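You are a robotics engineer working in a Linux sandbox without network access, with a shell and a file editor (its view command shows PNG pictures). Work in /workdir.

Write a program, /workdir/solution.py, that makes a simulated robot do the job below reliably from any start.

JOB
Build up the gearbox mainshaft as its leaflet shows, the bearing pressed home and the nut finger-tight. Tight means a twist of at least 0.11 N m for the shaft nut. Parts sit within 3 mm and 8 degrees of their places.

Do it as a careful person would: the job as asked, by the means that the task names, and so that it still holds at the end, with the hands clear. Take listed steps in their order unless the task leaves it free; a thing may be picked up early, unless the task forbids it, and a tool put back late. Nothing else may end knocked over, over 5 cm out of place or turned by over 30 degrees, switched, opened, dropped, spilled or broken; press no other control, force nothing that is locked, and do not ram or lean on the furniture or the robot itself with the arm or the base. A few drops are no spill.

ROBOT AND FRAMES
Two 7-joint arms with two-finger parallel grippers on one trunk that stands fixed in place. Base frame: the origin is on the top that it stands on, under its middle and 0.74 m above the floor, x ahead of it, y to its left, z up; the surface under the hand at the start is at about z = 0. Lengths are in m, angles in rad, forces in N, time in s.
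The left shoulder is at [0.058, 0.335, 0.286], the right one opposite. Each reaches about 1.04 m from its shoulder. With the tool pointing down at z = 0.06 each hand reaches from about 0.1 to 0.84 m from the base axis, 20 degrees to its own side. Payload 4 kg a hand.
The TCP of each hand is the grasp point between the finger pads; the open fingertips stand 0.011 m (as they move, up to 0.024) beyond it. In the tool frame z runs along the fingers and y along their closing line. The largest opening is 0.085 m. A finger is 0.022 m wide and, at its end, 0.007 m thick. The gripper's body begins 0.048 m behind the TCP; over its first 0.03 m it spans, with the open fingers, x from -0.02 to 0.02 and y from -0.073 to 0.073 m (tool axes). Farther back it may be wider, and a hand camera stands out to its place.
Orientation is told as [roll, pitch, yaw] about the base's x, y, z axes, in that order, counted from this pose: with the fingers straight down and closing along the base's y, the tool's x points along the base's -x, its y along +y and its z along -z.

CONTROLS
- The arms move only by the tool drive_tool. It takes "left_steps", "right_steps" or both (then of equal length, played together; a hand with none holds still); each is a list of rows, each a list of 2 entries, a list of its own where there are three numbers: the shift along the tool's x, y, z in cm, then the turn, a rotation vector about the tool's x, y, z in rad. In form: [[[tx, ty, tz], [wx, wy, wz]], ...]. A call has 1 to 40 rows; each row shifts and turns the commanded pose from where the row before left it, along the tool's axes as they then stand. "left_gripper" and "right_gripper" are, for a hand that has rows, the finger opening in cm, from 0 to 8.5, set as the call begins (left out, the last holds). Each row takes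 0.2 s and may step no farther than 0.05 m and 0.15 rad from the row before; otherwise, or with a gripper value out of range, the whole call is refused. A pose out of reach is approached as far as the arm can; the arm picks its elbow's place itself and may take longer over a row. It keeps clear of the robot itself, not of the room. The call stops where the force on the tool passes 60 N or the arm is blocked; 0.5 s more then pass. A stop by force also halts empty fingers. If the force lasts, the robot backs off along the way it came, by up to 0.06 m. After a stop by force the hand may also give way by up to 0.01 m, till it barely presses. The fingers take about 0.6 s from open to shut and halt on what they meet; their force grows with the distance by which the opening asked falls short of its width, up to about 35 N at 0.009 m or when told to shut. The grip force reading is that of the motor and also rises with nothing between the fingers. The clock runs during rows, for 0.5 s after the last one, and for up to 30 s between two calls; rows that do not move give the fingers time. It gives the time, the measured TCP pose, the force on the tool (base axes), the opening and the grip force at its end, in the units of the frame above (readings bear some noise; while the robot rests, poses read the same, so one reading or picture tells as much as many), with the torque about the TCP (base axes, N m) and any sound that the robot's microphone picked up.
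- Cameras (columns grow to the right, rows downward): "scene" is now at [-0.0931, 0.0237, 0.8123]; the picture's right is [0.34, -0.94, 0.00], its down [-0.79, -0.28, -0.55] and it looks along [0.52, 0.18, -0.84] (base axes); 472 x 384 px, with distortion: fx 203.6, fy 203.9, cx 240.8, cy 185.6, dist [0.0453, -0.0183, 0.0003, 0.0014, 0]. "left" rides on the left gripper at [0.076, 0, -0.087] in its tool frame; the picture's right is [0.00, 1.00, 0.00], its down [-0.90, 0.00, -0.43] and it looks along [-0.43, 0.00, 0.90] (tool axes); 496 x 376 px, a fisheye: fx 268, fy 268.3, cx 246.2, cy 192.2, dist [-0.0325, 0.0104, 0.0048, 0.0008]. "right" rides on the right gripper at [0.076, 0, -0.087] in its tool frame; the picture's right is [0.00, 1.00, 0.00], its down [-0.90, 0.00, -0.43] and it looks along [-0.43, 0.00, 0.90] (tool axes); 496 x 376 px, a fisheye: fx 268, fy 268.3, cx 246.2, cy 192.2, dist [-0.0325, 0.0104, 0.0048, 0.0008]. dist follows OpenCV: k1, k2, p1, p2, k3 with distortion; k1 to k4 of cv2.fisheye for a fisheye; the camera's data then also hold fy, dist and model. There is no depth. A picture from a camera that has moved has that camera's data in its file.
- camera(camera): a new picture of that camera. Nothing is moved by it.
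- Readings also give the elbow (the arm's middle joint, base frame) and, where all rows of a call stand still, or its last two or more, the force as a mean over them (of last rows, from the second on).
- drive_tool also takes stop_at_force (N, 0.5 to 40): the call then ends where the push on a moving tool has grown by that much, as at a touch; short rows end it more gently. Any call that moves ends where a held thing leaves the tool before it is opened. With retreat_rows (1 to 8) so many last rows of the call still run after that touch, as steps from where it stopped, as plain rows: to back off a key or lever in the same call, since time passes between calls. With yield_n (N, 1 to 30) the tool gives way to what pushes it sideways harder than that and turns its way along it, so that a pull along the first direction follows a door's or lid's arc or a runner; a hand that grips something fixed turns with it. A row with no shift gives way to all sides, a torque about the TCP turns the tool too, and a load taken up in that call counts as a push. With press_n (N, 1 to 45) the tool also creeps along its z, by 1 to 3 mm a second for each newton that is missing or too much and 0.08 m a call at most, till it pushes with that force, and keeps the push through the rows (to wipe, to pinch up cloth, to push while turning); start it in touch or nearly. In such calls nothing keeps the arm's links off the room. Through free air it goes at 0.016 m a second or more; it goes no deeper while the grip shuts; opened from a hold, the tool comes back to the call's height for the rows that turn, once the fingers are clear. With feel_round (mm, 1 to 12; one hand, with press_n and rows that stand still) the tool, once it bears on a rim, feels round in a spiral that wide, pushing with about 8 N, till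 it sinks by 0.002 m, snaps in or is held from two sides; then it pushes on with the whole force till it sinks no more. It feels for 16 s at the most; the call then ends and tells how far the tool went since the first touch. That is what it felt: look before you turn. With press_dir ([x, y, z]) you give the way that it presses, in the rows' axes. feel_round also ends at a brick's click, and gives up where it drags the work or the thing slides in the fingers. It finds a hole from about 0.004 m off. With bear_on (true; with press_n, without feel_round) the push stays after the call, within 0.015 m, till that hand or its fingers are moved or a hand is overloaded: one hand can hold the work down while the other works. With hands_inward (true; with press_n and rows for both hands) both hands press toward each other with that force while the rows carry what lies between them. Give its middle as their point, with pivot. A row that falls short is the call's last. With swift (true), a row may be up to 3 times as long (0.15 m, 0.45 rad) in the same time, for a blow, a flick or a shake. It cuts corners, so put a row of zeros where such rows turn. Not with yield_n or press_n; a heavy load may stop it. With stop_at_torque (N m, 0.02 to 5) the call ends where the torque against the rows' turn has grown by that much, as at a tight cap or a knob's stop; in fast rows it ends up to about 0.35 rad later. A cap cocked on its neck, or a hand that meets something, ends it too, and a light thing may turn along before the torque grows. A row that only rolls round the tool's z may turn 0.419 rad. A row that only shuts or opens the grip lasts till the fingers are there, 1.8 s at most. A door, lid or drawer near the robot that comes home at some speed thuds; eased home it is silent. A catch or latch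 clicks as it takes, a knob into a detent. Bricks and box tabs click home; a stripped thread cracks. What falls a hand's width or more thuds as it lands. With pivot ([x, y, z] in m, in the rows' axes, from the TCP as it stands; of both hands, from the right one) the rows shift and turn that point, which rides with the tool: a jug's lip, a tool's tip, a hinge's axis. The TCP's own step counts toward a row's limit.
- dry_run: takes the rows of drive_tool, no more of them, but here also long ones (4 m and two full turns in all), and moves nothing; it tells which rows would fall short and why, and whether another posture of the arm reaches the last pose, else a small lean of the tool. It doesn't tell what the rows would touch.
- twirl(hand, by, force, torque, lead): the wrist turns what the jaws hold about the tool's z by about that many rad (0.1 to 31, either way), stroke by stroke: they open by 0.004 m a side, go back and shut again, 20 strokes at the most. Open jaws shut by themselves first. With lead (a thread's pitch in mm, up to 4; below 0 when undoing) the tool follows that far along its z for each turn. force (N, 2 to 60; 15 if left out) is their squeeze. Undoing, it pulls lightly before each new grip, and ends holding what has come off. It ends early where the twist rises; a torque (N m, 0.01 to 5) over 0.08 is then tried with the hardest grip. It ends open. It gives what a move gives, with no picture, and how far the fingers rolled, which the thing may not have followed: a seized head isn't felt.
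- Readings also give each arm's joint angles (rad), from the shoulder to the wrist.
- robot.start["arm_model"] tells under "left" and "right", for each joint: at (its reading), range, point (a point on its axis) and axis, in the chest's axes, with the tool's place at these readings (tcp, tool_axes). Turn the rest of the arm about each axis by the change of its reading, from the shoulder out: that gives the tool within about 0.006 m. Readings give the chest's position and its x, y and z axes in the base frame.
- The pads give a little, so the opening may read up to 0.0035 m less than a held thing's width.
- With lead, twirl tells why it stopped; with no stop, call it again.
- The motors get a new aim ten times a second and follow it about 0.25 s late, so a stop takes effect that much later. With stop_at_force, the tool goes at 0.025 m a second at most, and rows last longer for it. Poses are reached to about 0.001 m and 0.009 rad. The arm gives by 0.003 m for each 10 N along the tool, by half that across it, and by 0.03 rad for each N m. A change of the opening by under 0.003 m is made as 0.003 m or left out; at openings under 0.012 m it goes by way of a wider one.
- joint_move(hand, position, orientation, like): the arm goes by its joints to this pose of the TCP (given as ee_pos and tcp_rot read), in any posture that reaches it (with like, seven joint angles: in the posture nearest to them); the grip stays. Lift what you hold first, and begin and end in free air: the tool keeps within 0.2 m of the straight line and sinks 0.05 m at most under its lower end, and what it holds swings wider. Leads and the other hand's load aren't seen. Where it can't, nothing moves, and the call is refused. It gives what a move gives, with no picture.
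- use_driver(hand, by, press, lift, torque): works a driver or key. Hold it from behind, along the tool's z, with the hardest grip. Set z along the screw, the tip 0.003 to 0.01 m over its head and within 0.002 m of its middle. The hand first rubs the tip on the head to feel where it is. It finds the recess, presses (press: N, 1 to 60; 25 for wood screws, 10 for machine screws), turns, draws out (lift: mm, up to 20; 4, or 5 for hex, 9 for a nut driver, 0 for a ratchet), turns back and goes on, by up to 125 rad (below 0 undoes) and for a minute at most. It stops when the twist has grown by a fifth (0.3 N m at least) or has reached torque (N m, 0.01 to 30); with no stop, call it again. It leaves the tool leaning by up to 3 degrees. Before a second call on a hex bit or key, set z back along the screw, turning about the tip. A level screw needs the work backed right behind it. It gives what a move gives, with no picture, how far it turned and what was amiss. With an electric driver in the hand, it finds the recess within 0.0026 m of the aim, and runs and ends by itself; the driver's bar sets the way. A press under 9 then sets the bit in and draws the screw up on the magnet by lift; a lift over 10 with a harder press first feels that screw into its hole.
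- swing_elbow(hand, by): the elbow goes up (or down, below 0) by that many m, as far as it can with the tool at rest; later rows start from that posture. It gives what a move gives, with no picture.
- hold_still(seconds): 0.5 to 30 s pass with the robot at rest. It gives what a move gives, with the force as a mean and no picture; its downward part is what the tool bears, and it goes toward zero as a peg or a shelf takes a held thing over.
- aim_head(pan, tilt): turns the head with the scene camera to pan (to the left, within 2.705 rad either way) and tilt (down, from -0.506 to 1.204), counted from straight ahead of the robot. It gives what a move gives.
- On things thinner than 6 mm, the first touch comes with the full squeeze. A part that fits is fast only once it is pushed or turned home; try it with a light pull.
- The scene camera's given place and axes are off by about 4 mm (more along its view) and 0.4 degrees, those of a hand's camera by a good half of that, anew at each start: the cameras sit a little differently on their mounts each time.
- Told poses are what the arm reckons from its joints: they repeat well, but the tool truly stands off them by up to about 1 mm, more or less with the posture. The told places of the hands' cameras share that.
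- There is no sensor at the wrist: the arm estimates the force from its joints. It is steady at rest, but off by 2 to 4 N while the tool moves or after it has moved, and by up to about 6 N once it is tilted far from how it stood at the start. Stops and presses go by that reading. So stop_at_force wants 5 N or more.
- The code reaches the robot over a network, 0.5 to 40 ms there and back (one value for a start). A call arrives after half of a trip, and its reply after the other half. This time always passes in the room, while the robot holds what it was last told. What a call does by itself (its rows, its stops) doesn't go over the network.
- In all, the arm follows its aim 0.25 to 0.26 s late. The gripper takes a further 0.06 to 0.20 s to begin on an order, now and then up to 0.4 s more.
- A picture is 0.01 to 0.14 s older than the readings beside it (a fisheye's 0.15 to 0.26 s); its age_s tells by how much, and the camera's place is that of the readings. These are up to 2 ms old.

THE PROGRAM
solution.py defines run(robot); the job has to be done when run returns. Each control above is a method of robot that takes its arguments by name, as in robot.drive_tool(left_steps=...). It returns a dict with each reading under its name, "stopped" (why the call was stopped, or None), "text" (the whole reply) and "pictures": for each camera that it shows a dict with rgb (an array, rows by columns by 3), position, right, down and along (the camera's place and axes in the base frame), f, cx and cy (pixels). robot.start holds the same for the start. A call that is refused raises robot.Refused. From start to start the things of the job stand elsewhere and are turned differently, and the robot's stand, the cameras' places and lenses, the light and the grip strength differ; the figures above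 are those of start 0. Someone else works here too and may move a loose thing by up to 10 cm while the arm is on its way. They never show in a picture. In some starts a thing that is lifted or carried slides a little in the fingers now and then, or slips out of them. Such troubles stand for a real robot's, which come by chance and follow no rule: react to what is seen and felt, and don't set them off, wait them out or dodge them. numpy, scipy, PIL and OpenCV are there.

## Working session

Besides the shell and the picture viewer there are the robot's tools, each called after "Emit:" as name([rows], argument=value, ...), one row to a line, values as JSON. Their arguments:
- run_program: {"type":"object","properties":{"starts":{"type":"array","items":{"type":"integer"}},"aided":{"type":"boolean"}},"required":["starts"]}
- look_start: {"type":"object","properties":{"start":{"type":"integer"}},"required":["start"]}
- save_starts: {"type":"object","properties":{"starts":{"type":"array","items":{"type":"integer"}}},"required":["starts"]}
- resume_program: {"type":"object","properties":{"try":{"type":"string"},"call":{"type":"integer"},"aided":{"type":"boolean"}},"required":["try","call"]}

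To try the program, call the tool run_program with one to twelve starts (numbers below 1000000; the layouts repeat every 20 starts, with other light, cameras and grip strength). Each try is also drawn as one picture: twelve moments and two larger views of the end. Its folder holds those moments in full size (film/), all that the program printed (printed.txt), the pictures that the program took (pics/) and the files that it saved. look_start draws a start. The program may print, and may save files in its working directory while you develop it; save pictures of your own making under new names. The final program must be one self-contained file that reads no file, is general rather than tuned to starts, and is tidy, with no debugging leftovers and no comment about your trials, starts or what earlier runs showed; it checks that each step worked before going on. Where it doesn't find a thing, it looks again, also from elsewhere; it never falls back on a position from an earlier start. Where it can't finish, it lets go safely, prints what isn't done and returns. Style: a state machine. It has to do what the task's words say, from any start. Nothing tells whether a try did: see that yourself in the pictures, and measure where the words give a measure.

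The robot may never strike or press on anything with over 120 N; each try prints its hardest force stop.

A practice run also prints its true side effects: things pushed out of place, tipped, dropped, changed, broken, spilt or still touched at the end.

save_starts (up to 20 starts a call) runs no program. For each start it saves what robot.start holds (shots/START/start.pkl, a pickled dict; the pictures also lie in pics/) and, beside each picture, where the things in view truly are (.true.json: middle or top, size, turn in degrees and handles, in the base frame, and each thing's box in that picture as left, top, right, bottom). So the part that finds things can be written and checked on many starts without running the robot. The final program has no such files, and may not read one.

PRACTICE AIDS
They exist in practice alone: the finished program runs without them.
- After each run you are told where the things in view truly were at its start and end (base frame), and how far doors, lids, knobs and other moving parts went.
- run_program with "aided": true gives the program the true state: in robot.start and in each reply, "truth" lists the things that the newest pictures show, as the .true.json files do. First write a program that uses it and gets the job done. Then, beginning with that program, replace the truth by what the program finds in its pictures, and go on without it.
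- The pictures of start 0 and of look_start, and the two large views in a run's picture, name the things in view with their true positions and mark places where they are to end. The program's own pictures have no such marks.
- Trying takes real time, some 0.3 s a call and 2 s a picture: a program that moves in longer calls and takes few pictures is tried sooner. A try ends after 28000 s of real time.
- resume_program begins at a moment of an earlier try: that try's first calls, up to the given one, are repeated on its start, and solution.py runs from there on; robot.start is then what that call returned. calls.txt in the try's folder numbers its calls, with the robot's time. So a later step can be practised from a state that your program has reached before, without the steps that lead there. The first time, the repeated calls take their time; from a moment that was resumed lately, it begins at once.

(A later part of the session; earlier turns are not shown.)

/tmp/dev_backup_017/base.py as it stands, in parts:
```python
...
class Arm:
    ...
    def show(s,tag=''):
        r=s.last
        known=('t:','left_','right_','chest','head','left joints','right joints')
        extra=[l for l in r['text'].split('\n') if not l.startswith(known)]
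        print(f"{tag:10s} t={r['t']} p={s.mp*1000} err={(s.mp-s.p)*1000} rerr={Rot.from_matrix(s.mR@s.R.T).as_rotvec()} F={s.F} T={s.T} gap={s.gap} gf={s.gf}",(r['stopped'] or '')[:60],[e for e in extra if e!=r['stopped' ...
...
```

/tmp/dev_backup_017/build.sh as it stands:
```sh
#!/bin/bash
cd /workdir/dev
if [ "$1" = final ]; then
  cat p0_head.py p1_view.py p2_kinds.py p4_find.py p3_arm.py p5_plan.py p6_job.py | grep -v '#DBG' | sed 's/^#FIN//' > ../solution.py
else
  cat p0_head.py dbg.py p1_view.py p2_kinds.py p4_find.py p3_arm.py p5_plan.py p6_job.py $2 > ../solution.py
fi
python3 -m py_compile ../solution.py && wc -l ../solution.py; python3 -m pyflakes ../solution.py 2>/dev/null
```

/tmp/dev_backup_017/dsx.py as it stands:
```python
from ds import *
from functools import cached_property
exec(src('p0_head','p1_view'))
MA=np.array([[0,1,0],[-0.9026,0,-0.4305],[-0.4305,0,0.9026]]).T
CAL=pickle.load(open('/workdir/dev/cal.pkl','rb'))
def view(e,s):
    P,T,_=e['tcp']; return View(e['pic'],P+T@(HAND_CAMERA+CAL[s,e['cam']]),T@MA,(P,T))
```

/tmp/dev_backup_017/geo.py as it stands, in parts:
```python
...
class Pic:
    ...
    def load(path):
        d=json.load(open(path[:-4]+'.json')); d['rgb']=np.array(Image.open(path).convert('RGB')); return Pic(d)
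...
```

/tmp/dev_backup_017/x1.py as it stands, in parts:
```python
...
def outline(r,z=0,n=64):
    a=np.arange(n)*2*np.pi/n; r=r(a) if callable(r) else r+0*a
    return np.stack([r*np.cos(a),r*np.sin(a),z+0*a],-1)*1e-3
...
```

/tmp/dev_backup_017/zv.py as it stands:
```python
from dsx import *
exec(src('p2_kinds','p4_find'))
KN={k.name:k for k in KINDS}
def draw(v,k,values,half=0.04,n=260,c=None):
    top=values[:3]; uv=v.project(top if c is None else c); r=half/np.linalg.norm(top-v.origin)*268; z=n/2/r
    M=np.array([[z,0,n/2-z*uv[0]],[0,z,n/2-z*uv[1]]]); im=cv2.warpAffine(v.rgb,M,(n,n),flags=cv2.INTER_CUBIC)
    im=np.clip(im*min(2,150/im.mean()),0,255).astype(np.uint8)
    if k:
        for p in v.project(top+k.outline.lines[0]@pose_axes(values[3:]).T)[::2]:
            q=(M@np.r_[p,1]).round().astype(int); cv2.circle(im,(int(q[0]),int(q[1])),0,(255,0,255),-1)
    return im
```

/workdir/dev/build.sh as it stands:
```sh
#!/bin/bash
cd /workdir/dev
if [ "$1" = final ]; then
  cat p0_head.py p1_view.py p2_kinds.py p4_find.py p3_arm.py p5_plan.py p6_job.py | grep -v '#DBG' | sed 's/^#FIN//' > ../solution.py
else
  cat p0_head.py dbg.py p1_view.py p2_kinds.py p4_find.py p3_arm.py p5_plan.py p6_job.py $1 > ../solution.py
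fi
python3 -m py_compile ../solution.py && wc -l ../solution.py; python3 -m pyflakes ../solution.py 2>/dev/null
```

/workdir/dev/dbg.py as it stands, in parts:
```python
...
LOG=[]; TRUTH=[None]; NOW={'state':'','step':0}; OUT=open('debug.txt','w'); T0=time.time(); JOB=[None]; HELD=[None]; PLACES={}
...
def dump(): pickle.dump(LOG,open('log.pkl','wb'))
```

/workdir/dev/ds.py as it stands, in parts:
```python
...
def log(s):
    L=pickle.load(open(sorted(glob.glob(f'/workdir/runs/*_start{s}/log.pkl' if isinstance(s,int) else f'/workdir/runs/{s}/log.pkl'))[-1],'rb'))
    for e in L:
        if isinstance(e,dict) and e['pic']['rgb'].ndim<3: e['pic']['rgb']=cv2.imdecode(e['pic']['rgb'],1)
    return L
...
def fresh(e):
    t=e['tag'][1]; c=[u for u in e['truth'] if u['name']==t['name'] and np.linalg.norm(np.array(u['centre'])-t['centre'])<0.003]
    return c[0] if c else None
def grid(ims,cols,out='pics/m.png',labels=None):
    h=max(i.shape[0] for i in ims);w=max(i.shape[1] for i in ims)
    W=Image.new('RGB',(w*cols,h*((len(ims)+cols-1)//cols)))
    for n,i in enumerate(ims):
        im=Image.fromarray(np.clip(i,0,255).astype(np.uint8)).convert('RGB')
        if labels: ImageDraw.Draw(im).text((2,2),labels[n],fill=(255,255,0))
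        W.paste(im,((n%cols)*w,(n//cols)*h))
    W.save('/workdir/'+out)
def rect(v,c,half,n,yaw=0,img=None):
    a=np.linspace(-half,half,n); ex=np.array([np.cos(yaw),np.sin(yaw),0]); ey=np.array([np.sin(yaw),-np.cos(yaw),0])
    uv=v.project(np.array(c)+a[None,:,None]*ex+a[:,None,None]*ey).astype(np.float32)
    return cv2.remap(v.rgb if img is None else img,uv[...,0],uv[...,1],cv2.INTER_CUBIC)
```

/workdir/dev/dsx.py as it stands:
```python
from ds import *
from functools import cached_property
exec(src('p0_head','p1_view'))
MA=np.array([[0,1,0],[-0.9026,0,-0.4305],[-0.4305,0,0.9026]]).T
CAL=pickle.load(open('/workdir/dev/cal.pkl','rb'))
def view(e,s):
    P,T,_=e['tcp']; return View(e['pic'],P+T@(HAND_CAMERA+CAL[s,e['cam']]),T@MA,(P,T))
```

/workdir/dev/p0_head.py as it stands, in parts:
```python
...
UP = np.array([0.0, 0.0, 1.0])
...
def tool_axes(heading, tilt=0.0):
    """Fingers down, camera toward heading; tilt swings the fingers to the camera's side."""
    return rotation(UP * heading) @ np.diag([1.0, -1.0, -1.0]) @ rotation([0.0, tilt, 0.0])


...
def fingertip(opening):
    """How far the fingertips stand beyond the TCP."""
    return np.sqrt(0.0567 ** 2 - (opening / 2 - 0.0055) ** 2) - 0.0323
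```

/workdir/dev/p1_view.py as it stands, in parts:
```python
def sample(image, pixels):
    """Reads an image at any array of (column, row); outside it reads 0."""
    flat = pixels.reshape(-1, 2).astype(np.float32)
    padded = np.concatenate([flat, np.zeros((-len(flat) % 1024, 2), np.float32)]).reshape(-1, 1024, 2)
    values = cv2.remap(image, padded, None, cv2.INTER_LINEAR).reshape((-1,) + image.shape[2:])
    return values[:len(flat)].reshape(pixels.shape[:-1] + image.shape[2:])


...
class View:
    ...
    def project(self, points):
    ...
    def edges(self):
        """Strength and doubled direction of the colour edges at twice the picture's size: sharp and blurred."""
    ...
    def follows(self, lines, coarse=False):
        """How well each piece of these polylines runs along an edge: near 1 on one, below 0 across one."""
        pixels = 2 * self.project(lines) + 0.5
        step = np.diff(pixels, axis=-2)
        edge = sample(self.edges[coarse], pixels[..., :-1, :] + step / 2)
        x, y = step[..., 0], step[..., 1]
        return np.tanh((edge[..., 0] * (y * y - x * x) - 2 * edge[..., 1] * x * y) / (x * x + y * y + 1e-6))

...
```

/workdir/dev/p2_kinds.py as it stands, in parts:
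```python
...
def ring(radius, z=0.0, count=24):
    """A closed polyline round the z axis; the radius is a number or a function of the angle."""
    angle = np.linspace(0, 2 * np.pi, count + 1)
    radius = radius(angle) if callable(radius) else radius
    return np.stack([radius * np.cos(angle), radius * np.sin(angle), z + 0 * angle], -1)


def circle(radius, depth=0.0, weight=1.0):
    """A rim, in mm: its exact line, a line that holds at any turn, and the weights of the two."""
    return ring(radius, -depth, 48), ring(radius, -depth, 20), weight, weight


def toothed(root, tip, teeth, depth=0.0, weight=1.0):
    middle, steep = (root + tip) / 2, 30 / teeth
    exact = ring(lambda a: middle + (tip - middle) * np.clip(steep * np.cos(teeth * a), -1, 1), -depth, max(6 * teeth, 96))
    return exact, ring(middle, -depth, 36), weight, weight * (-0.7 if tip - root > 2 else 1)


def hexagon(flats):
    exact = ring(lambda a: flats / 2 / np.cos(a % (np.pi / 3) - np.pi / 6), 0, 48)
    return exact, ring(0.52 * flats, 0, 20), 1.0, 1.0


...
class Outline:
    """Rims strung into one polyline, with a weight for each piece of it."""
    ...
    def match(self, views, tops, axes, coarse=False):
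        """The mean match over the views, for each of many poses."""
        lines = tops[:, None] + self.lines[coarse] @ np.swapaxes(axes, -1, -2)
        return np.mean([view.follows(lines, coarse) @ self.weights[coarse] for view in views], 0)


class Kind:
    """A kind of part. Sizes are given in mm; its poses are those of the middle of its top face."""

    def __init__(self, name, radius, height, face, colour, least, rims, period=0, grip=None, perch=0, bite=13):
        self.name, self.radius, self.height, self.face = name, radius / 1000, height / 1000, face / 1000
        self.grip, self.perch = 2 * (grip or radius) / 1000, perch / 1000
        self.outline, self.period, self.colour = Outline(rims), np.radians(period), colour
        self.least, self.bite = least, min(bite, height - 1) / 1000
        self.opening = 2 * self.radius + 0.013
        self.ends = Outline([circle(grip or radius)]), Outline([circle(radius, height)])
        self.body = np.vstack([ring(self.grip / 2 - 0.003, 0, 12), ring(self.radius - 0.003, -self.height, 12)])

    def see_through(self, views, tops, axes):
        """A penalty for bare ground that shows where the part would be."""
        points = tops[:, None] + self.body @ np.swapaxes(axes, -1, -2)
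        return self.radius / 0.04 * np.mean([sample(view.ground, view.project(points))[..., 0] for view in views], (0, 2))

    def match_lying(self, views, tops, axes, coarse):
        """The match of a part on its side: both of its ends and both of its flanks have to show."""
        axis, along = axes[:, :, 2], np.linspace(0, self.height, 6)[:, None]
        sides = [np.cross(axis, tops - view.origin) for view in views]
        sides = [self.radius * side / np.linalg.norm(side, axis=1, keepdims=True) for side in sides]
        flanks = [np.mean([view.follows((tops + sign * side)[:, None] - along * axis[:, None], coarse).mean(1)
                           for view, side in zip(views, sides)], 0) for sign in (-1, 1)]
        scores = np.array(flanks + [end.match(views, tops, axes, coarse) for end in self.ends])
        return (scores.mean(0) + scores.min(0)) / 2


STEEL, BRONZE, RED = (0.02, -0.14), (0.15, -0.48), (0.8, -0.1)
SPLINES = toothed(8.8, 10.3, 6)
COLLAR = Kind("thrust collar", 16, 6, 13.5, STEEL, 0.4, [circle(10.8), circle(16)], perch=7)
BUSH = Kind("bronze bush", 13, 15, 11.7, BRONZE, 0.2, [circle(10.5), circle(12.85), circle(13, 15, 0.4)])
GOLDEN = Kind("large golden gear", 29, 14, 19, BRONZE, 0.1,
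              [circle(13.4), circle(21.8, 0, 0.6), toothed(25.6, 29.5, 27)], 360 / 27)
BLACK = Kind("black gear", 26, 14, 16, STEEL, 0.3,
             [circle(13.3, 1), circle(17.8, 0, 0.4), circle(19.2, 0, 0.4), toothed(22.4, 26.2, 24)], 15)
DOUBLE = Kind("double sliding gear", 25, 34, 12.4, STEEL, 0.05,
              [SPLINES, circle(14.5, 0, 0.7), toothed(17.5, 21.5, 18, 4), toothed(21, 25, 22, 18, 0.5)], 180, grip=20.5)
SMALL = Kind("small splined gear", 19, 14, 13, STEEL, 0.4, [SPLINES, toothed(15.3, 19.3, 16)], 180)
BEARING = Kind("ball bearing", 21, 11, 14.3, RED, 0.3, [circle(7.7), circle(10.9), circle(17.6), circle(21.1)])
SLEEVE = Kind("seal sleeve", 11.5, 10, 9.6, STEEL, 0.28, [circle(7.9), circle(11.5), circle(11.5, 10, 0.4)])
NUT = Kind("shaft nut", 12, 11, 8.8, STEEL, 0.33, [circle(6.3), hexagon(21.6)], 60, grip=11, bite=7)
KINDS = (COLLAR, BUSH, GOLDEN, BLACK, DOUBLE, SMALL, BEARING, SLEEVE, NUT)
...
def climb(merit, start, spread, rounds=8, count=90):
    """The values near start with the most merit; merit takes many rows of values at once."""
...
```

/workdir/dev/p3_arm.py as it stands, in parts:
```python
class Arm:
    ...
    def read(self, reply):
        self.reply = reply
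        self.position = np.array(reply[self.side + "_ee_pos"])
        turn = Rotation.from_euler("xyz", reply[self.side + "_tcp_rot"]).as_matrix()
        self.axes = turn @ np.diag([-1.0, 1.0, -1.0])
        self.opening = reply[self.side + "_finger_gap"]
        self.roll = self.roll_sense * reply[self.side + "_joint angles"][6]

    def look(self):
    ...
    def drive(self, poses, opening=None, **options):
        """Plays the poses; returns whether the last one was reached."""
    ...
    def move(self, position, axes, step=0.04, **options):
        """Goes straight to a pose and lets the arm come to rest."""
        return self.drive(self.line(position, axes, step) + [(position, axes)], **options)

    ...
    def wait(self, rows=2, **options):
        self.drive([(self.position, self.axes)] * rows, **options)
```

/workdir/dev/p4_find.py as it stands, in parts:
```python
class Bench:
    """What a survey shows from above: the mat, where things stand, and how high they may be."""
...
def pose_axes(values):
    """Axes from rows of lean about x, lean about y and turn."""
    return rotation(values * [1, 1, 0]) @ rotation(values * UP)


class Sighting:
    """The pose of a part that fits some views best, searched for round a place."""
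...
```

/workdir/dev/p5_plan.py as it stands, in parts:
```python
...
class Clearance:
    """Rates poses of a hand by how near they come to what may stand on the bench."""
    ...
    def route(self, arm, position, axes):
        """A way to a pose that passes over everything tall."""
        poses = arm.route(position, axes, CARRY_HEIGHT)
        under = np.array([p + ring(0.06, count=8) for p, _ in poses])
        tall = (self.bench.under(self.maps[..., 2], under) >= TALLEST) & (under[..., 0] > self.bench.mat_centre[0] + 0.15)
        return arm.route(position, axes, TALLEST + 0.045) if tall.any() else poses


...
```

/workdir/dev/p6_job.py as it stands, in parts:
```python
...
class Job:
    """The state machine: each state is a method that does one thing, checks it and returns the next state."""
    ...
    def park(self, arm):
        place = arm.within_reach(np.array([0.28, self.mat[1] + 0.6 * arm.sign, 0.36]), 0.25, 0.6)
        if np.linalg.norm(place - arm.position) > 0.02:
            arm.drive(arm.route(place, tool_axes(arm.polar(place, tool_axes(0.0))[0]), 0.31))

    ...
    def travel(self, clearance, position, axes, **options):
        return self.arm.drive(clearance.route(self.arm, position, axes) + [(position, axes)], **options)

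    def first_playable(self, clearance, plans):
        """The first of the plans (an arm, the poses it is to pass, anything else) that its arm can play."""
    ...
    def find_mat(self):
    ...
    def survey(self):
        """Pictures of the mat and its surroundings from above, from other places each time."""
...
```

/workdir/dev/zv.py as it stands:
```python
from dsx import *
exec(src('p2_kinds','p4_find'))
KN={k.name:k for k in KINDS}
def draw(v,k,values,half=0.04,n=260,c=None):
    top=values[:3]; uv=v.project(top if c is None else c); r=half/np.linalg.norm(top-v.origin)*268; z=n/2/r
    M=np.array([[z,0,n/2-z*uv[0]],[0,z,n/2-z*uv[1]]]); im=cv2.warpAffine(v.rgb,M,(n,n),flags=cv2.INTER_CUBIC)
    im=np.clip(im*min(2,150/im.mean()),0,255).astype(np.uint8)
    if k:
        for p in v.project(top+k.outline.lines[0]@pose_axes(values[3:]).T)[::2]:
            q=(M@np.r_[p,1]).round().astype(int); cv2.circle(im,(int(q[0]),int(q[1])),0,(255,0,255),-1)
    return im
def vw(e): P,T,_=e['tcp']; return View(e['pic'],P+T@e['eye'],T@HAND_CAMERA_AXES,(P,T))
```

```bash
cd /workdir/dev; cat > t_under.py <<'E'


class Fake:
    pass


def run(robot):
    job = Job(robot); JOB[0] = job
    try:
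        job.find_mat(); NOW['state'] = 'survey0'; job.survey()
        truth = {}
        for e in LOG:
            for t in e['truth']: truth[t['name'], tuple(np.round(t['centre'], 2))] = t
        KN = {k.name: k for k in KINDS}
        for t in truth.values():
            k = KN.get(t['name'])
            if k not in (GOLDEN, BLACK, DOUBLE, SMALL, SLEEVE, NUT) or t['tilt'] > 3: continue
            c = np.array(t['centre']); top = c + UP * k.height / 2
            part = Fake(); part.kind, part.centre = k, c
            cl = Clearance(job.bench, job.shaft, part); plans = []
            for h in np.radians(t['yaw']) + np.arange(6) * np.pi / 3:
                ax = tool_axes(h); p = top - UP * k.bite + ax @ [0, 0, -fingertip(k.grip)]
                cost = sum(cl.cost((p - d * ax[:, 2])[None], ax[None], k.opening)[0] for d in (0, 0.03, 0.06))
                plans += [(cost + 0.5 * (a is not job.arm), a, [(p - 0.06 * ax[:, 2], ax), (p, ax)]) for a in job.arms]
            plan = job.first_playable(cl, [p[1:] for p in sorted(plans, key=lambda p: p[0]) if p[0] < 6])
            if not plan: print('skip', k.name); continue
            arm, (hov, g) = plan; other = job.arms[arm is job.arms[0]]; s = arm.sign
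            job.travel(cl, *hov, opening=k.opening); arm.move(*g, 0.01); arm.wait(opening=0.0); arm.move(*hov, 0.02)
            pose = (np.array([0.33, 0.06 * s, 0.33]), tool_axes(-s * np.pi / 2, 1.5))
            ok = arm.drive(arm.route(pose[0] + [0, 0.1 * s, 0], tool_axes(-s * np.pi / 2), 0.3)) and arm.move(*pose)
            ok2 = other.drive(other.route(np.array([0.33, -0.1 * s, 0.38]), tool_axes(-s * np.pi / 2), 0.38), opening=0.085) and other.move(np.array([0.33, -0.02 * s, 0.38]), tool_axes(-s * np.pi / 2, -0.7))
            NOW['state'] = 'under'; other.look(); LOG[-1].update(name=k.name, at=arm.position); print(k.name, ok, ok2, arm.opening)
            other.move(np.array([0.33, -0.15 * s, 0.38]), tool_axes(-s * np.pi / 2)); job.park(other)
            arm.move(pose[0] + [0, 0.1 * s, 0], tool_axes(-s * np.pi / 2))
            job.travel(cl, *hov); arm.move(*g, 0.01); arm.wait(opening=k.opening); arm.move(*hov, 0.02)
    finally:
        dump()
E
./build.sh t_under.py
```

```text
1253 ../solution.py
```

Emit:
run_program(starts=[2], aided=true)

```text
start 2: the program ran to its end; ended at 252 s after 108 calls; force stops 0; side effects: none; picture: runs/021_start2/film.png
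truly, at the start (base frame, m): thrust collar middle [0.385, 0.229, 0.015], turned -98.0 degrees; bronze bush middle [0.511, -0.203, 0.008], turned -94.0 degrees; large golden gear middle [0.354, 0.137, 0.019], turned -69.0 degrees; thrust collar middle [0.46, 0.173, 0.022], turned -90.0 degrees; double sliding gear middle [0.287, -0.192, 0.029], turned 77.0 degrees; thrust collar middle [0.361, -0.222, 0.015], turned -69.0 degrees; bronze bush middle [0.47, -0.07, 0.02], turned 97.0 degrees; black gear middle [0.384, -0.125, 0.019], turned -128.0 degrees; small splined gear middle [0.52, 0.115, 0.007], turned -9.0 degrees; thrust collar middle [0.46, -0.235, 0.022], turned -90.0 degrees; seal sleeve middle [0.268, 0.149, 0.017], turned -53.0 degrees; ball bearing middle [0.11, 0.052, 0.006], turned 126.0 degrees; shaft nut middle [0.484, 0.046, 0.018], turned -50.0 degrees; spark plug middle [0.487, 0.342, 0.048], turned -90.0 degrees; gearbox mainshaft middle [0.365, 0.0, 0.104], turned -90.0 degrees; carrier nut middle [0.41, 0.33, 0.006], turned -90.0 degrees
truly, at the end (base frame, m): thrust collar middle [0.385, 0.229, 0.015], turned -98.0 degrees; bronze bush middle [0.511, -0.203, 0.008], turned -94.0 degrees; large golden gear middle [0.344, 0.162, 0.019], turned -66.0 degrees; thrust collar middle [0.46, 0.173, 0.022], turned -90.0 degrees; double sliding gear middle [0.287, -0.192, 0.029], turned 77.0 degrees; thrust collar middle [0.361, -0.222, 0.015], turned -69.0 degrees; bronze bush middle [0.47, -0.07, 0.02], turned 97.0 degrees; black gear middle [0.384, -0.124, 0.019], turned -128.0 degrees; small splined gear middle [0.52, 0.115, 0.007], turned -9.0 degrees; thrust collar middle [0.46, -0.235, 0.022], turned -90.0 degrees; seal sleeve middle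 [0.269, 0.15, 0.017], turned -53.0 degrees; ball bearing middle [0.11, 0.052, 0.006], turned 126.0 degrees; shaft nut middle [0.484, 0.044, 0.018], turned -50.0 degrees; gearbox mainshaft middle [0.365, 0.0, 0.104], turned -90.0 degrees; mainshaft leaflet middle [0.657, 0.003, 0.133], turned -90.0 degrees; spark plug middle [0.487, 0.342, 0.048], turned -90.0 degrees
large golden gear True True 0.0
double sliding gear True True 0.0416
black gear True True 0.0512
skip small splined gear
seal sleeve True True 0.0228
shaft nut True True 0.0221
```

```bash
cd /workdir/dev; cat > b2.py <<'E'
from zv import *
ims=[];lab=[]
for e in log(f'021_start2'):
    if e['state']=='under':
        v=vw(e); ims.append(draw(v,None,np.array(e['at']),0.055,300)); lab.append(e['name'])
grid(ims,5,labels=lab)
E
python3 b2.py
```

```text
(no output)
```

View /workdir/pics/m.png

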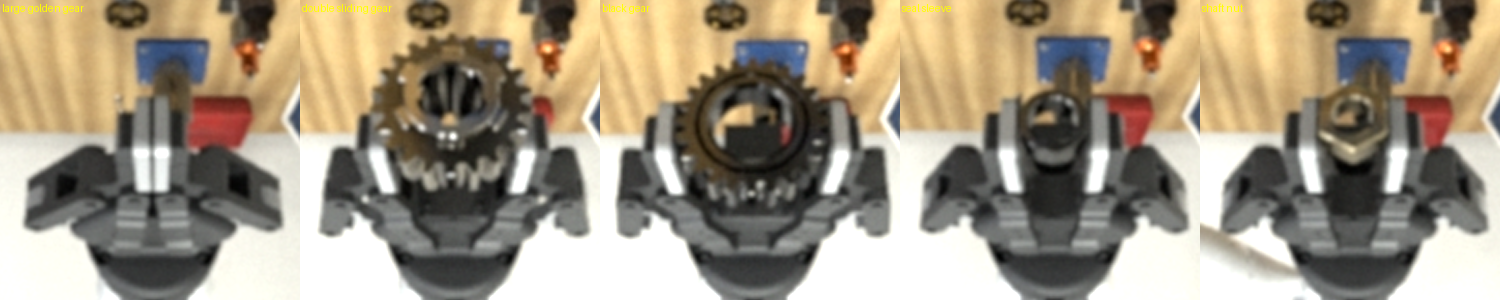

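```bash
cd /workdir/dev; cat > b3.py <<'E'
from zv import *
ims=[];lab=[]
for s in (80,82,83,89,94,96):
    L=log(f'020_start{s}'); B=Bench([vw(e) for e in L if e['state']=='survey1'][:8])
    for e in L:
        if e['state']=='close' and e['n'] in (0,):
            t=e['t']; k=KN[t['name']]
            if t['tilt']<3 and t['centre'][2]<0.031: continue
            v=vw(e); c=np.array(t['centre']); S=Sighting(k,[v],B,c+[0.003,-0.003,0],0.012)
            print(s,t['name'],t['centre'],t['tilt'],'->',round(S.merit,2),(1000*(S.centre-c)).round(1),round(np.degrees(S.tilt)),[(round(np.degrees(np.linalg.norm(f[0][3:5]))),round(float(f[1]),2),round(float(f[2]),2)) for f in S.fits])
L=log('020_start82')
for e in L:
    if e['state']=='close' and e['t']['name'][:3]=='dou': ims.append(draw(vw(e),None,np.array(e['t']['centre']),0.035,380))
grid(ims,4)
E
export OMP_NUM_THREADS=1 OPENBLAS_NUM_THREADS=1; python3 b3.py
```

```text
80 black gear [0.368, 0.317, 0.03] 28 -> 0.43 [ 1.4 -0.4  0.5] 29 [(0, 0.39, 0.09), (28, 0.52, 0.09), (29, 0.52, 0.09)]
80 ball bearing [0.375, 0.19, 0.03] 43 -> 0.4 [0.4 0.5 1.7] 46 [(0, 0.32, 0.09), (46, 0.5, 0.1), (44, 0.49, 0.11)]
82 double sliding gear [0.267, -0.147, 0.036] 105 -> 0.14 [ 2.1  2.7 -7.7] 0 [(0, 0.14, 0.0), (6, 0.1, 0.0), (11, 0.0, 0.0), (90, -0.02, 0.16), (90, -0.04, 0.15)]
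83 thrust collar [0.314, 0.006, 0.033] 0 -> 0.4 [ 0.3 -1.3 -9. ] 0 [(0, 0.59, 0.19), (0, 0.59, 0.19), (14, 0.52, 0.18), (9, 0.55, 0.19)]
83 bronze bush [0.321, -0.091, 0.025] 90 -> 0.32 [-0.1 -0.1  0. ] 89 [(0, 0.19, 0.64), (6, 0.13, 0.62), (10, 0.15, 0.61), (89, 0.52, 0.2), (91, 0.51, 0.2)]
83 bronze bush [0.401, -0.055, 0.025] 90 -> 0.32 [ 0.5 -0.2  0.5] 90 [(0, 0.19, 0.52), (8, 0.13, 0.55), (7, 0.13, 0.56), (90, 0.51, 0.2), (90, 0.51, 0.19)]
83 small splined gear [0.375, 0.051, 0.031] 55 -> -0.25 [-10.7  -3.5 -12.8] 0 [(0, 0.14, 0.39), (4, 0.06, 0.38), (12, 0.07, 0.32)]
83 seal sleeve [0.299, -0.173, 0.024] 90 -> 0.32 [ 0.3  0.2 -1.1] 91 [(0, 0.19, 0.33), (24, 0.14, 0.26), (20, 0.12, 0.26), (91, 0.48, 0.17), (89, 0.48, 0.18)]
89 thrust collar [0.325, 0.258, 0.025] 48 -> 0.36 [ 1.  -0.2 -2.1] 35 [(0, 0.33, 0.13), (0, 0.33, 0.13), (36, 0.47, 0.11), (35, 0.47, 0.11)]
89 black gear [0.27, 0.183, 0.03] 27 -> 0.4 [0.1 0.2 0.8] 29 [(0, 0.35, 0.08), (29, 0.47, 0.07), (29, 0.46, 0.07)]
94 bronze bush [0.266, 0.211, 0.038] 0 -> 0.38 [ -0.2   0.1 -17.8] 0 [(0, 0.56, 0.18), (6, 0.52, 0.2), (6, 0.52, 0.2), (88, 0.14, 0.47), (91, 0.12, 0.57)]
94 shaft nut [0.176, 0.136, 0.023] 90 -> 0.39 [ 0.7 -0.6  1. ] 88 [(0, 0.22, 0.38), (28, 0.19, 0.37), (20, 0.18, 0.39), (88, 0.54, 0.14), (93, 0.51, 0.15)]
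96 thrust collar [0.322, 0.246, 0.027] 57 -> 0.06 [-3.2 -0.7 -4.1] 36 [(0, 0.17, 0.14), (0, 0.17, 0.14), (38, 0.2, 0.14), (36, 0.2, 0.14)]
96 black gear [0.272, 0.315, 0.031] 30 -> 0.34 [0.5 0.2 0. ] 32 [(0, 0.35, 0.09), (31, 0.43, 0.09), (32, 0.43, 0.09)]
96 seal sleeve [0.26, 0.064, 0.023] 90 -> 0.24 [ 0.1 -0.4  0. ] 91 [(0, 0.07, 0.15), (29, 0.06, 0.18), (28, 0.05, 0.18), (91, 0.39, 0.15), (89, 0.4, 0.16)]
```

View /workdir/pics/m.png

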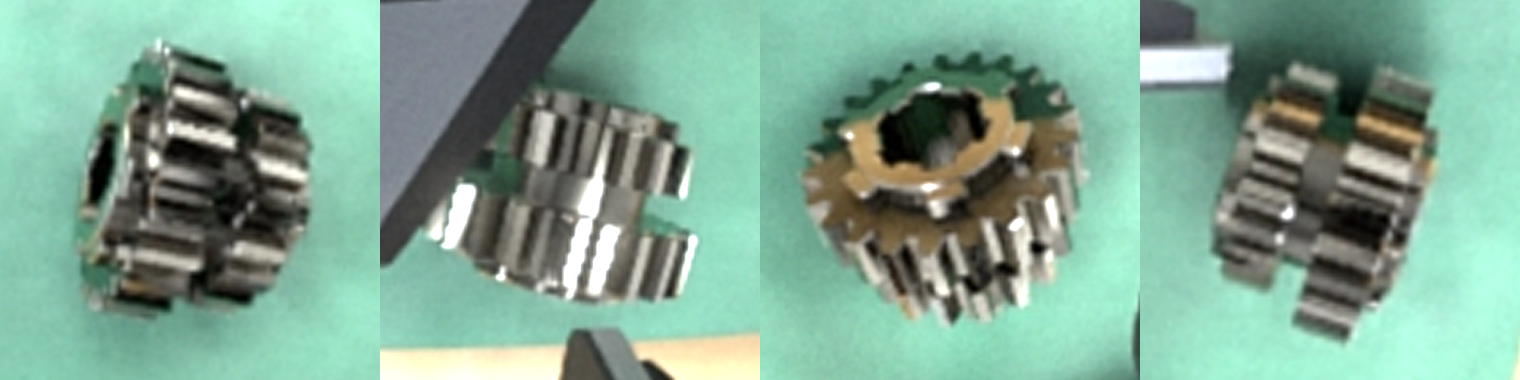

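```bash
cd /workdir/dev; cat z6.py; cat > b4.py <<'E'
from zv import *
rows=[]
for name,zs in (('double sliding gear',(0,4,20,)),('shaft nut',(0,)),('large golden gear',(0,))):
    k=KN[name]; acc={z:[] for z in zs}
    for s in range(41,60):
        for e in log(s):
            if isinstance(e['tag'],tuple) and e['tag'][1]['name']==name and e['tag'][1]['tilt']<2:
                t=fresh(e)
                if not t: continue
                v=view(e,s); c=np.array(t['centre']); top=c+UP*k.height/2
                if np.linalg.norm((v.origin-top)[:2])>0.05: continue
                # align xy by outline
                row,m=climb(lambda r:k.outline.match([v],r[:,:3],pose_axes(r[:,3:]),True),np.r_[top,0,0,0],[0.001,0.001,0,0,0,0])
                for z in zs:
                    im=rect(v,row[:3]-UP*z/1000,0.032,384,np.radians(t['yaw']),img=np.dstack([np.linalg.norm(v.edges[0][::2,::2],axis=2)]*3))
                    im2=rect(v,row[:3]-UP*z/1000,0.032,384,np.radians(t['yaw']))
                    acc[z].append((im*150,im2*110/im2.mean()))
    for z in zs: rows.append(np.mean(acc[z],0)); print(name,len(acc[z]))
grid([r[0] for r in rows[:4]]+[r[1] for r in rows[:4]],4)
E
export OMP_NUM_THREADS=1 OPENBLAS_NUM_THREADS=1; python3 b4.py
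```

```text
from dsx import *
exec(src('p2_kinds','p4_find'))
import time,sys
from multiprocessing import Pool
cv2.setNumThreads(1)
def job(s):
    L=log(s); E=[e for e in L if e['tag']=='survey']; V=[view(e,s) for e in E]; B=Bench(V); out=[]
    pk=B.blobs(0.013,40)
    for i,e in enumerate(L):
        if e['tag'][0]!='hover': continue
        t=fresh(e)
        if not t: continue
        idx=[i]+([i+1] if L[min(i+1,len(L)-1)]['tag'][0]=='top' else [])
        if len(sys.argv)>1:
            if len(idx)<2: continue
            idx=idx[1:]
        W=[view(L[j],s) for j in idx]
        c=np.array(t['centre']); P=[(c+np.r_[np.random.default_rng(i).normal(size=2)*0.002,0],t)]
        for p in pk:
            if 0.03<np.linalg.norm(p-c)<0.085 and all(v.shows(p) for v in W) and not any(u['name'] in NAMES and np.linalg.norm(np.array(u['centre'])[:2]-p[:2])<0.025 for u in e['truth']): P.append((p,None))
        for p,tt in P[:1]:
            for k in KINDS:
                if tt is None and k.radius>0.017: continue
                if tt["name"]!=k.name: continue
                S=Sighting(k,W,B,p,0.008)
                out.append(dict(s=s,idx=idx,kind=k.name,p=p,values=S.values,fits=S.fits,merit=S.merit,c=S.top-k.height/2*S.axes[:,2],t=tt))
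    return out
if __name__=='__main__':
    t0=time.time()
    with Pool(2) as P: R=P.map(job,range(40,60))
    pickle.dump(R,open('close.pkl','wb')); print(time.time()-t0)Traceback (most recent call last):
  File "/workdir/dev/b4.py", line 7, in <module>
    if isinstance(e['tag'],tuple) and e['tag'][1]['name']==name and e['tag'][1]['tilt']<2:
                                      ~~~~~~~~~~~^^^^^^^^
IndexError: only integers, slices (`:`), ellipsis (`...`), numpy.newaxis (`None`) and integer or boolean arrays are valid indices
```

View /workdir/pics/m.png

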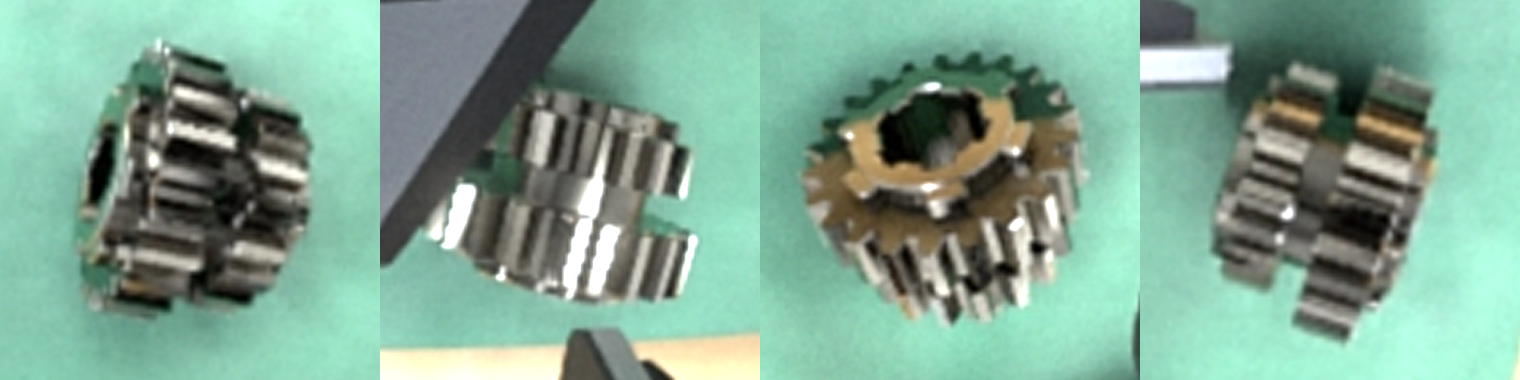

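```bash
cd /workdir/dev; cat > mkclose.py <<'E'
# collects close looks of true parts with benches, in one light file
from zv import *
out=[]
for s in range(41,60):
    L=log(s)
    for i,e in enumerate(L):
        if e['tag'][0] in('top','hover'):
            t=fresh(e)
            if t: out.append(dict(src=s,i=i,tag=e['tag'][0],t=t))
import collections
print(collections.Counter((o['tag'],o['t']['name']) for o in out))
E
python3 mkclose.py
cat > b4.py <<'E'
from zv import *
rows=[]; name='double sliding gear'; k=KN[name]; zs=(0,4,20,30); acc={z:[] for z in zs}
def items():
    for s in range(41,60):
        for e in log(s):
            if e['tag'][0]=='top' and e['tag'][1]['name']==name and fresh(e): yield view(e,s),fresh(e)
    for d in sorted(glob.glob('/workdir/runs/01[89]*')):
        for e in log(os.path.basename(d)):
            if e['state']=='inspect' and e['step']==4:
                t=[t for t in e['truth'] if t['name']==name]
                if t: yield vw(e),t[0]
D=[]
for v,t in items():
    c=np.array(t['centre']); top=c+UP*k.height/2
    if t['tilt']>2 or np.linalg.norm((v.origin-top)[:2])>0.05: continue
    yaw=np.radians(t['yaw'])
    row,m=max((climb(lambda r:k.outline.match([v],r[:,:3],pose_axes(r[:,3:])),np.r_[top,0,0,yaw+a],[0.001,0.001,0.001,0,0,0.02]) for a in (0,np.pi/2)),key=lambda f:f[1])
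    print(round(m,2),round(np.degrees(row[5]-yaw)),end='; '); D.append((v,row))
    for z in zs:
        im=rect(v,row[:3]-UP*z/1000,0.032,384,row[5],img=np.dstack([cv2.resize(np.linalg.norm(v.edges[0],axis=2),None,fx=.5,fy=.5,interpolation=cv2.INTER_AREA)]*3))
        im2=rect(v,row[:3]-UP*z/1000,0.032,384,row[5])
        acc[z].append((im*200,im2*110/im2.mean()))
for z in zs: rows.append(np.mean(acc[z],0))
grid([r[0] for r in rows[:4]]+[r[1] for r in rows[:4]],4); pickle.dump(D,open('/tmp/double.pkl','wb'))
E
export OMP_NUM_THREADS=1 OPENBLAS_NUM_THREADS=1; python3 b4.py 2>&1 | tail -3
```

```text
Counter({('hover', 'thrust collar'): 76, ('top', 'thrust collar'): 54, ('hover', 'bronze bush'): 38, ('hover', 'large golden gear'): 19, ('hover', 'seal sleeve'): 19, ('hover', 'black gear'): 19, ('hover', 'shaft nut'): 19, ('hover', 'double sliding gear'): 18, ('hover', 'ball bearing'): 18, ('hover', 'small splined gear'): 18, ('top', 'large golden gear'): 11, ('top', 'double sliding gear'): 9, ('top', 'bronze bush'): 9, ('top', 'small splined gear'): 8, ('top', 'ball bearing'): 8, ('top', 'black gear'): 7, ('top', 'shaft nut'): 6, ('top', 'seal sleeve'): 5})
0.39 0; 0.33 0; 0.37 0; 0.32 0; 0.36 0; 0.39 0; 0.39 0; 0.39 0; 0.4 0; 0.47 0; 0.35 0; 0.34 -1; 0.38 0; 0.36 0; 0.42 -1; 0.39 0; 0.4 0; 0.41 0; 0.38 0; 0.4 -1; 0.33 0; 0.35 0; 0.33 0; 0.41 0; 0.37 0; 
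```

View /workdir/pics/m.png

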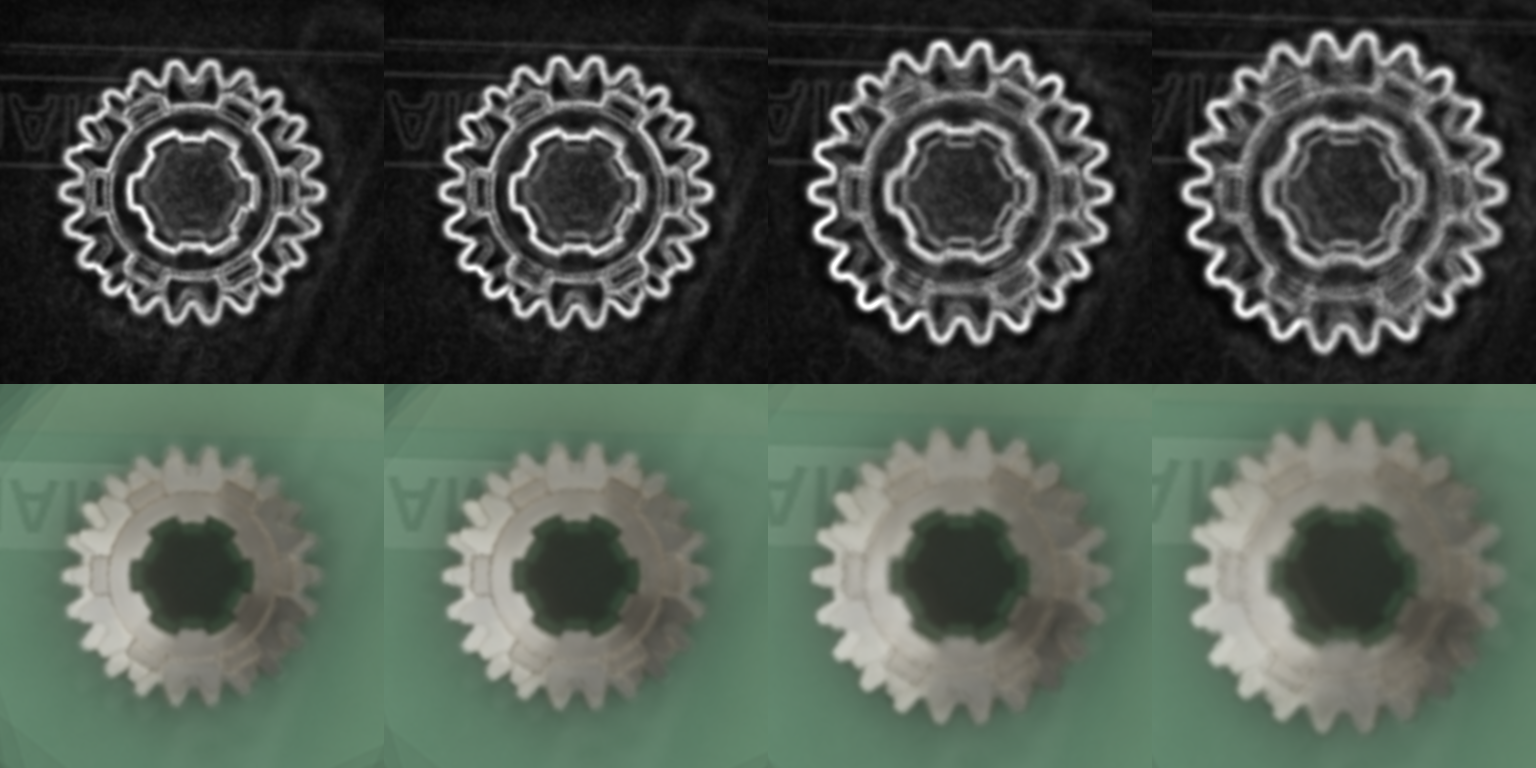

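```bash
cd /workdir/dev; cat > b5.py <<'E'
from zv import *
import __main__
D=pickle.load(open('/tmp/double.pkl','rb'))
S=[]
for d in sorted(glob.glob('/workdir/runs/01[89]*')):
    for e in log(os.path.basename(d)):
        if e['state']=='check' and e['step']==4 and 'shaft' in e:
            t=[t for t in e['truth'] if t['name']=='double sliding gear']
            if t: S.append((vw(e),np.r_[e['shaft'][:2],e['shaft'][2]-0.196+0.119,0,0,np.radians(t[0]['yaw'])]))
print(len(D),len(S))
def sc(rim,D): 
    o=Outline([rim]); return np.mean([o.match([v],r[None,:3],pose_axes(r[None,3:]))[0] for v,r in D])
def dog(root,tip,duty,depth=0):
    return (ring(lambda a:root+(tip-root)*np.clip(0.5+4*(np.cos(6*a)-duty),0,1),-depth,96),ring(root,0,20),1,1)
for nm,f,st,sp in (('spl',lambda p:toothed(p[0],p[1],6),[8.8,10.3],[.3,.3]),('hub',lambda p:circle(p[0],p[1]),[14.2,0],[.3,0]),('dog',lambda p:dog(*p),[14,16.8,0.3,0],[.3,.3,.2,0]),('dog0',lambda p:toothed(p[0],p[1],6),[14,16.8],[.3,.3]),
   ('small',lambda p:toothed(p[0],p[1],18,p[2]),[17.5,21.3,4],[.4,.4,0]),('big',lambda p:toothed(p[0],p[1],22,p[2]),[21.3,25.2,20],[.4,.4,0])):
    p,m=climb(lambda R:np.array([sc(f(p),D) for p in R]),st,sp,5,30); print(nm,p.round(2),round(m,2),'seat',round(sc(f(p),S),2))
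pickle.dump(S,open('/tmp/dseat.pkl','wb'))
grid([draw(v,DOUBLE,r,0.04,300) for v,r in S[:5]],5)
E
export OMP_NUM_THREADS=1 OPENBLAS_NUM_THREADS=1; python3 b5.py 2>&1 | tail -8
```

```text
25 37
spl [ 8.79 10.25] 0.58 seat 0.06
hub [14.58  0.  ] 0.31 seat 0.05
dog [14.48 17.38  0.28  0.  ] 0.44 seat 0.13
dog0 [14.51 17.37] 0.36 seat 0.13
small [17.74 20.65  4.  ] 0.24 seat 0.12
big [21.53 25.16 20.  ] 0.52 seat 0.03
```

View /workdir/pics/m.png

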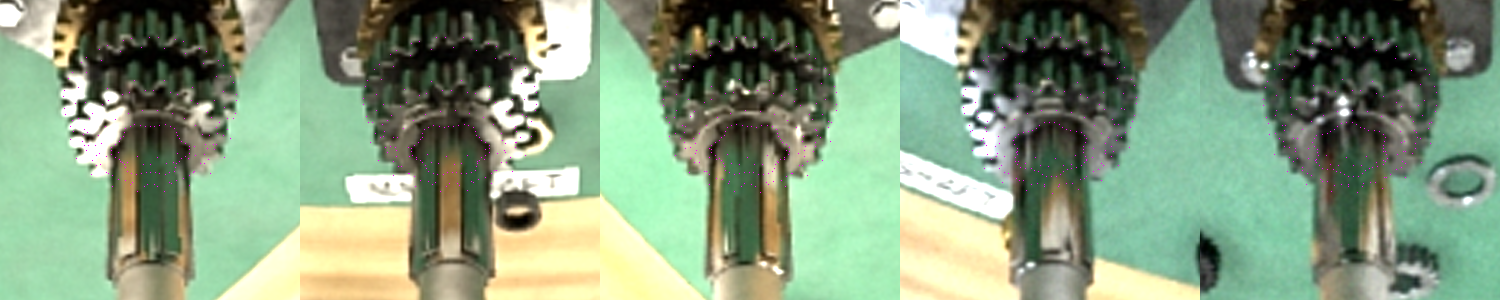

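```bash
cd /workdir/dev; cp -r /workdir/dev /tmp/dev_backup_021 2>/dev/null; python3 - <<'E'
from ds import *
L=log('020_start83')
print([t for t in L[2]['truth'] if 'mainshaft' in t['name']][:1], set(t['name'] for e in L[:8] for t in e['truth']))
E
python3 - <<'E'
import re
p=open('p2_kinds.py').read()
a=p.index('class Kind:'); b=p.index('TIP = ')
new='''class Kind:
    """A kind of part. Sizes are given in mm; its poses are those of the middle of its top face.

    face is a radius at which that face shows its colour, least the merit that a close look has to reach,
    period the turn (degrees) after which it looks the same, perch how high it may lie on its like,
    bite how far the fingers take it from the top, drums its cylinders (radius, depth from, depth to).
    """

    def __init__(self, name, radius, height, face, colour, least, rims, period=0, perch=0, bite=13, drums=None):
        self.name, self.radius, self.height, self.face = name, radius / 1000, height / 1000, face / 1000
        self.outline, self.period, self.colour = Outline(rims), np.radians(period), colour
        self.least, self.perch, self.bite = least, perch / 1000, min(bite, height - 1) / 1000
        self.drums = np.array(drums or [(radius, 0, height)]) / 1000
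        self.grip, self.opening = 2 * self.drums[0, 0], 2 * self.radius + 0.013
        widening, length = (self.drums[-1] - self.drums[0])[:2]
        self.lying_tilt = np.pi / 2 + np.arctan2(widening, length)
        self.hull, self.body = (np.vstack([ring(radius - inset, -depth, 12)[1:] for radius, *depths in drums for depth in depths])
                                for inset, drums in ((0.001, [*self.drums, (self.face, self.height)]), (0.003, self.drums)))

    def see_through(self, views, tops, axes):
        """A penalty for bare ground that shows where the part would be."""
        points = tops[:, None] + self.body @ np.swapaxes(axes, -1, -2)
        return self.radius / 0.04 * np.mean([sample(view.ground, view.project(points))[..., 0] for view in views], (0, 2))

    def match_lying(self, views, tops, axes, coarse):
        """The match of a part on its side: the ends and the flanks of its drums all have to show."""
        axis, half_ring, scores = axes[:, None, :, 2], ring(1.0, count=20)[:11], []
        for view in views:
            side = np.cross(axis, tops[:, None] - view.origin)
            side /= np.linalg.norm(side, axis=-1, keepdims=True)
            near_half = half_ring[:, :1] * side + half_ring[:, 1:2] * np.cross(axis, side)
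            for radius, *depths in self.drums:
                arcs = tops[:, None] + radius * near_half - np.linspace(*depths, 6)[:, None, None, None] * axis
                lines = arcs[0], arcs[-1], np.swapaxes(arcs[:, :, 0], 0, 1), np.swapaxes(arcs[:, :, -1], 0, 1)
                scores.append([view.follows(line, coarse).mean(1) for line in lines])
        scores = np.mean(scores, 0)
        return (scores.mean(0) + scores.min(0)) / 2


STEEL, BRASS, BRONZE, RED = (0.02, -0.14), (0.08, -0.3), (0.15, -0.48), (0.8, -0.1)
SPLINES, DOGS = toothed(8.8, 10.3, 6), toothed(14.5, 17.4, 6, narrow=0.28)
COLLAR = Kind("thrust collar", 16, 6, 13.5, STEEL, 0.4, [circle(10.8), circle(16)], perch=7)
BUSH = Kind("bronze bush", 13, 15, 11.7, BRONZE, 0.2, [circle(10.5), circle(12.85), circle(13, 15, 0.4)])
GOLDEN = Kind("large golden gear", 29, 14, 19, BRONZE, 0.1,
              [circle(13.4), circle(21.8, 0, 0.6), toothed(25.6, 29.5, 27)], 360 / 27)
BLACK = Kind("black gear", 26, 14, 16, STEEL, 0.3,
             [circle(13.3, 1), circle(17.8, 0, 0.4), circle(19.2, 0, 0.4), toothed(22.4, 26.2, 24)], 15)
DOUBLE = Kind("double sliding gear", 25, 34, 12.4, STEEL, 0.05,
              [SPLINES, DOGS, toothed(17.6, 20.8, 18, 4, 0.6), toothed(21.5, 25.2, 22, 20)], 180,
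              drums=[(20.7, 4, 14), (24.7, 20, 30)])
UPTURNED = Kind("double sliding gear", 25, 34, 12.4, STEEL, 0.05, [SPLINES, DOGS, toothed(21.5, 25.2, 22, 4, 1.6)], 180,
                drums=[(24.7, 4, 14), (20.7, 20, 30)])
SMALL = Kind("small splined gear", 19, 14, 13, STEEL, 0.4, [SPLINES, toothed(15.3, 19.3, 16)], 180)
BEARING = Kind("ball bearing", 21, 11, 14.3, RED, 0.3, [circle(7.7), circle(10.9), circle(17.6), circle(21.1)])
SLEEVE = Kind("seal sleeve", 11.5, 10, 9.6, STEEL, 0.28, [circle(7.9), circle(11.5), circle(11.5, 10, 0.4)])
NUT = Kind("shaft nut", 12, 11, 8.8, BRASS, 0.33, [circle(6.3), hexagon(21.6)], 60, bite=7, drums=[(11.2, 0, 11)])
KINDS = (COLLAR, BUSH, GOLDEN, BLACK, DOUBLE, SMALL, BEARING, SLEEVE, NUT)
SPLINED = (DOUBLE, SMALL)
'''
p=p[:a]+new+p[b:]
p=p.replace('''def toothed(root, tip, teeth, depth=0.0, weight=1.0):
    middle, steep = (root + tip) / 2, 30 / teeth
    exact = ring(lambda a: middle + (tip - middle) * np.clip(steep * np.cos(teeth * a), -1, 1), -depth, max(6 * teeth, 96))
''','''def toothed(root, tip, teeth, depth=0.0, weight=1.0, narrow=0.0):
    def radius(angle):
        return middle + (tip - middle) * np.clip(30 / teeth * (np.cos(teeth * angle) - narrow), -1, 1)

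    middle = (root + tip) / 2
    exact = ring(radius, -depth, max(6 * teeth, 96))
''')
open('p2_kinds.py','w').write(p)
E
grep -n "mat_centre\|mat_half\|mat_axes\|off_mat\|outward" p[356]*.py
```

```text
[{'name': 'mainshaft leaflet', 'centre': [0.571, -0.001, 0.133], 'size': [0.42, 0.193, 0.265], 'yaw': -90.0, 'tilt': 0, 'foot_top_z': [0.0, 0.265]}] {'black gear', 'large golden gear', 'carrier nut', 'gearbox mainshaft', 'spark plug', 'burnt armature', 'thrust collar', 'cam carrier', 'bronze bush', 'double sliding gear', 'shaft nut', 'ball bearing', 'seal sleeve', 'small splined gear', 'mainshaft leaflet', 'end cover', 'armature stand', 'dowel pin', 'new armature', 'starter case', 'blue inlet camshaft'}
p5_plan.py:23:        along_edge = np.abs(bench.off_mat(bench.cells)) < 0.005
p5_plan.py:39:        tall = (self.bench.under(self.maps[..., 2], under) >= TALLEST) & (under[..., 0] > self.bench.mat_centre[0] + 0.15)
p6_job.py:98:        say("stand", shaft, turn, match, self.bench.mat_centre, self.bench.mat_half)  #DBG
p6_job.py:260:        free = np.uint8((clearance.maps[..., 0] == 0) & (bench.off_mat(bench.cells) < 0))
```

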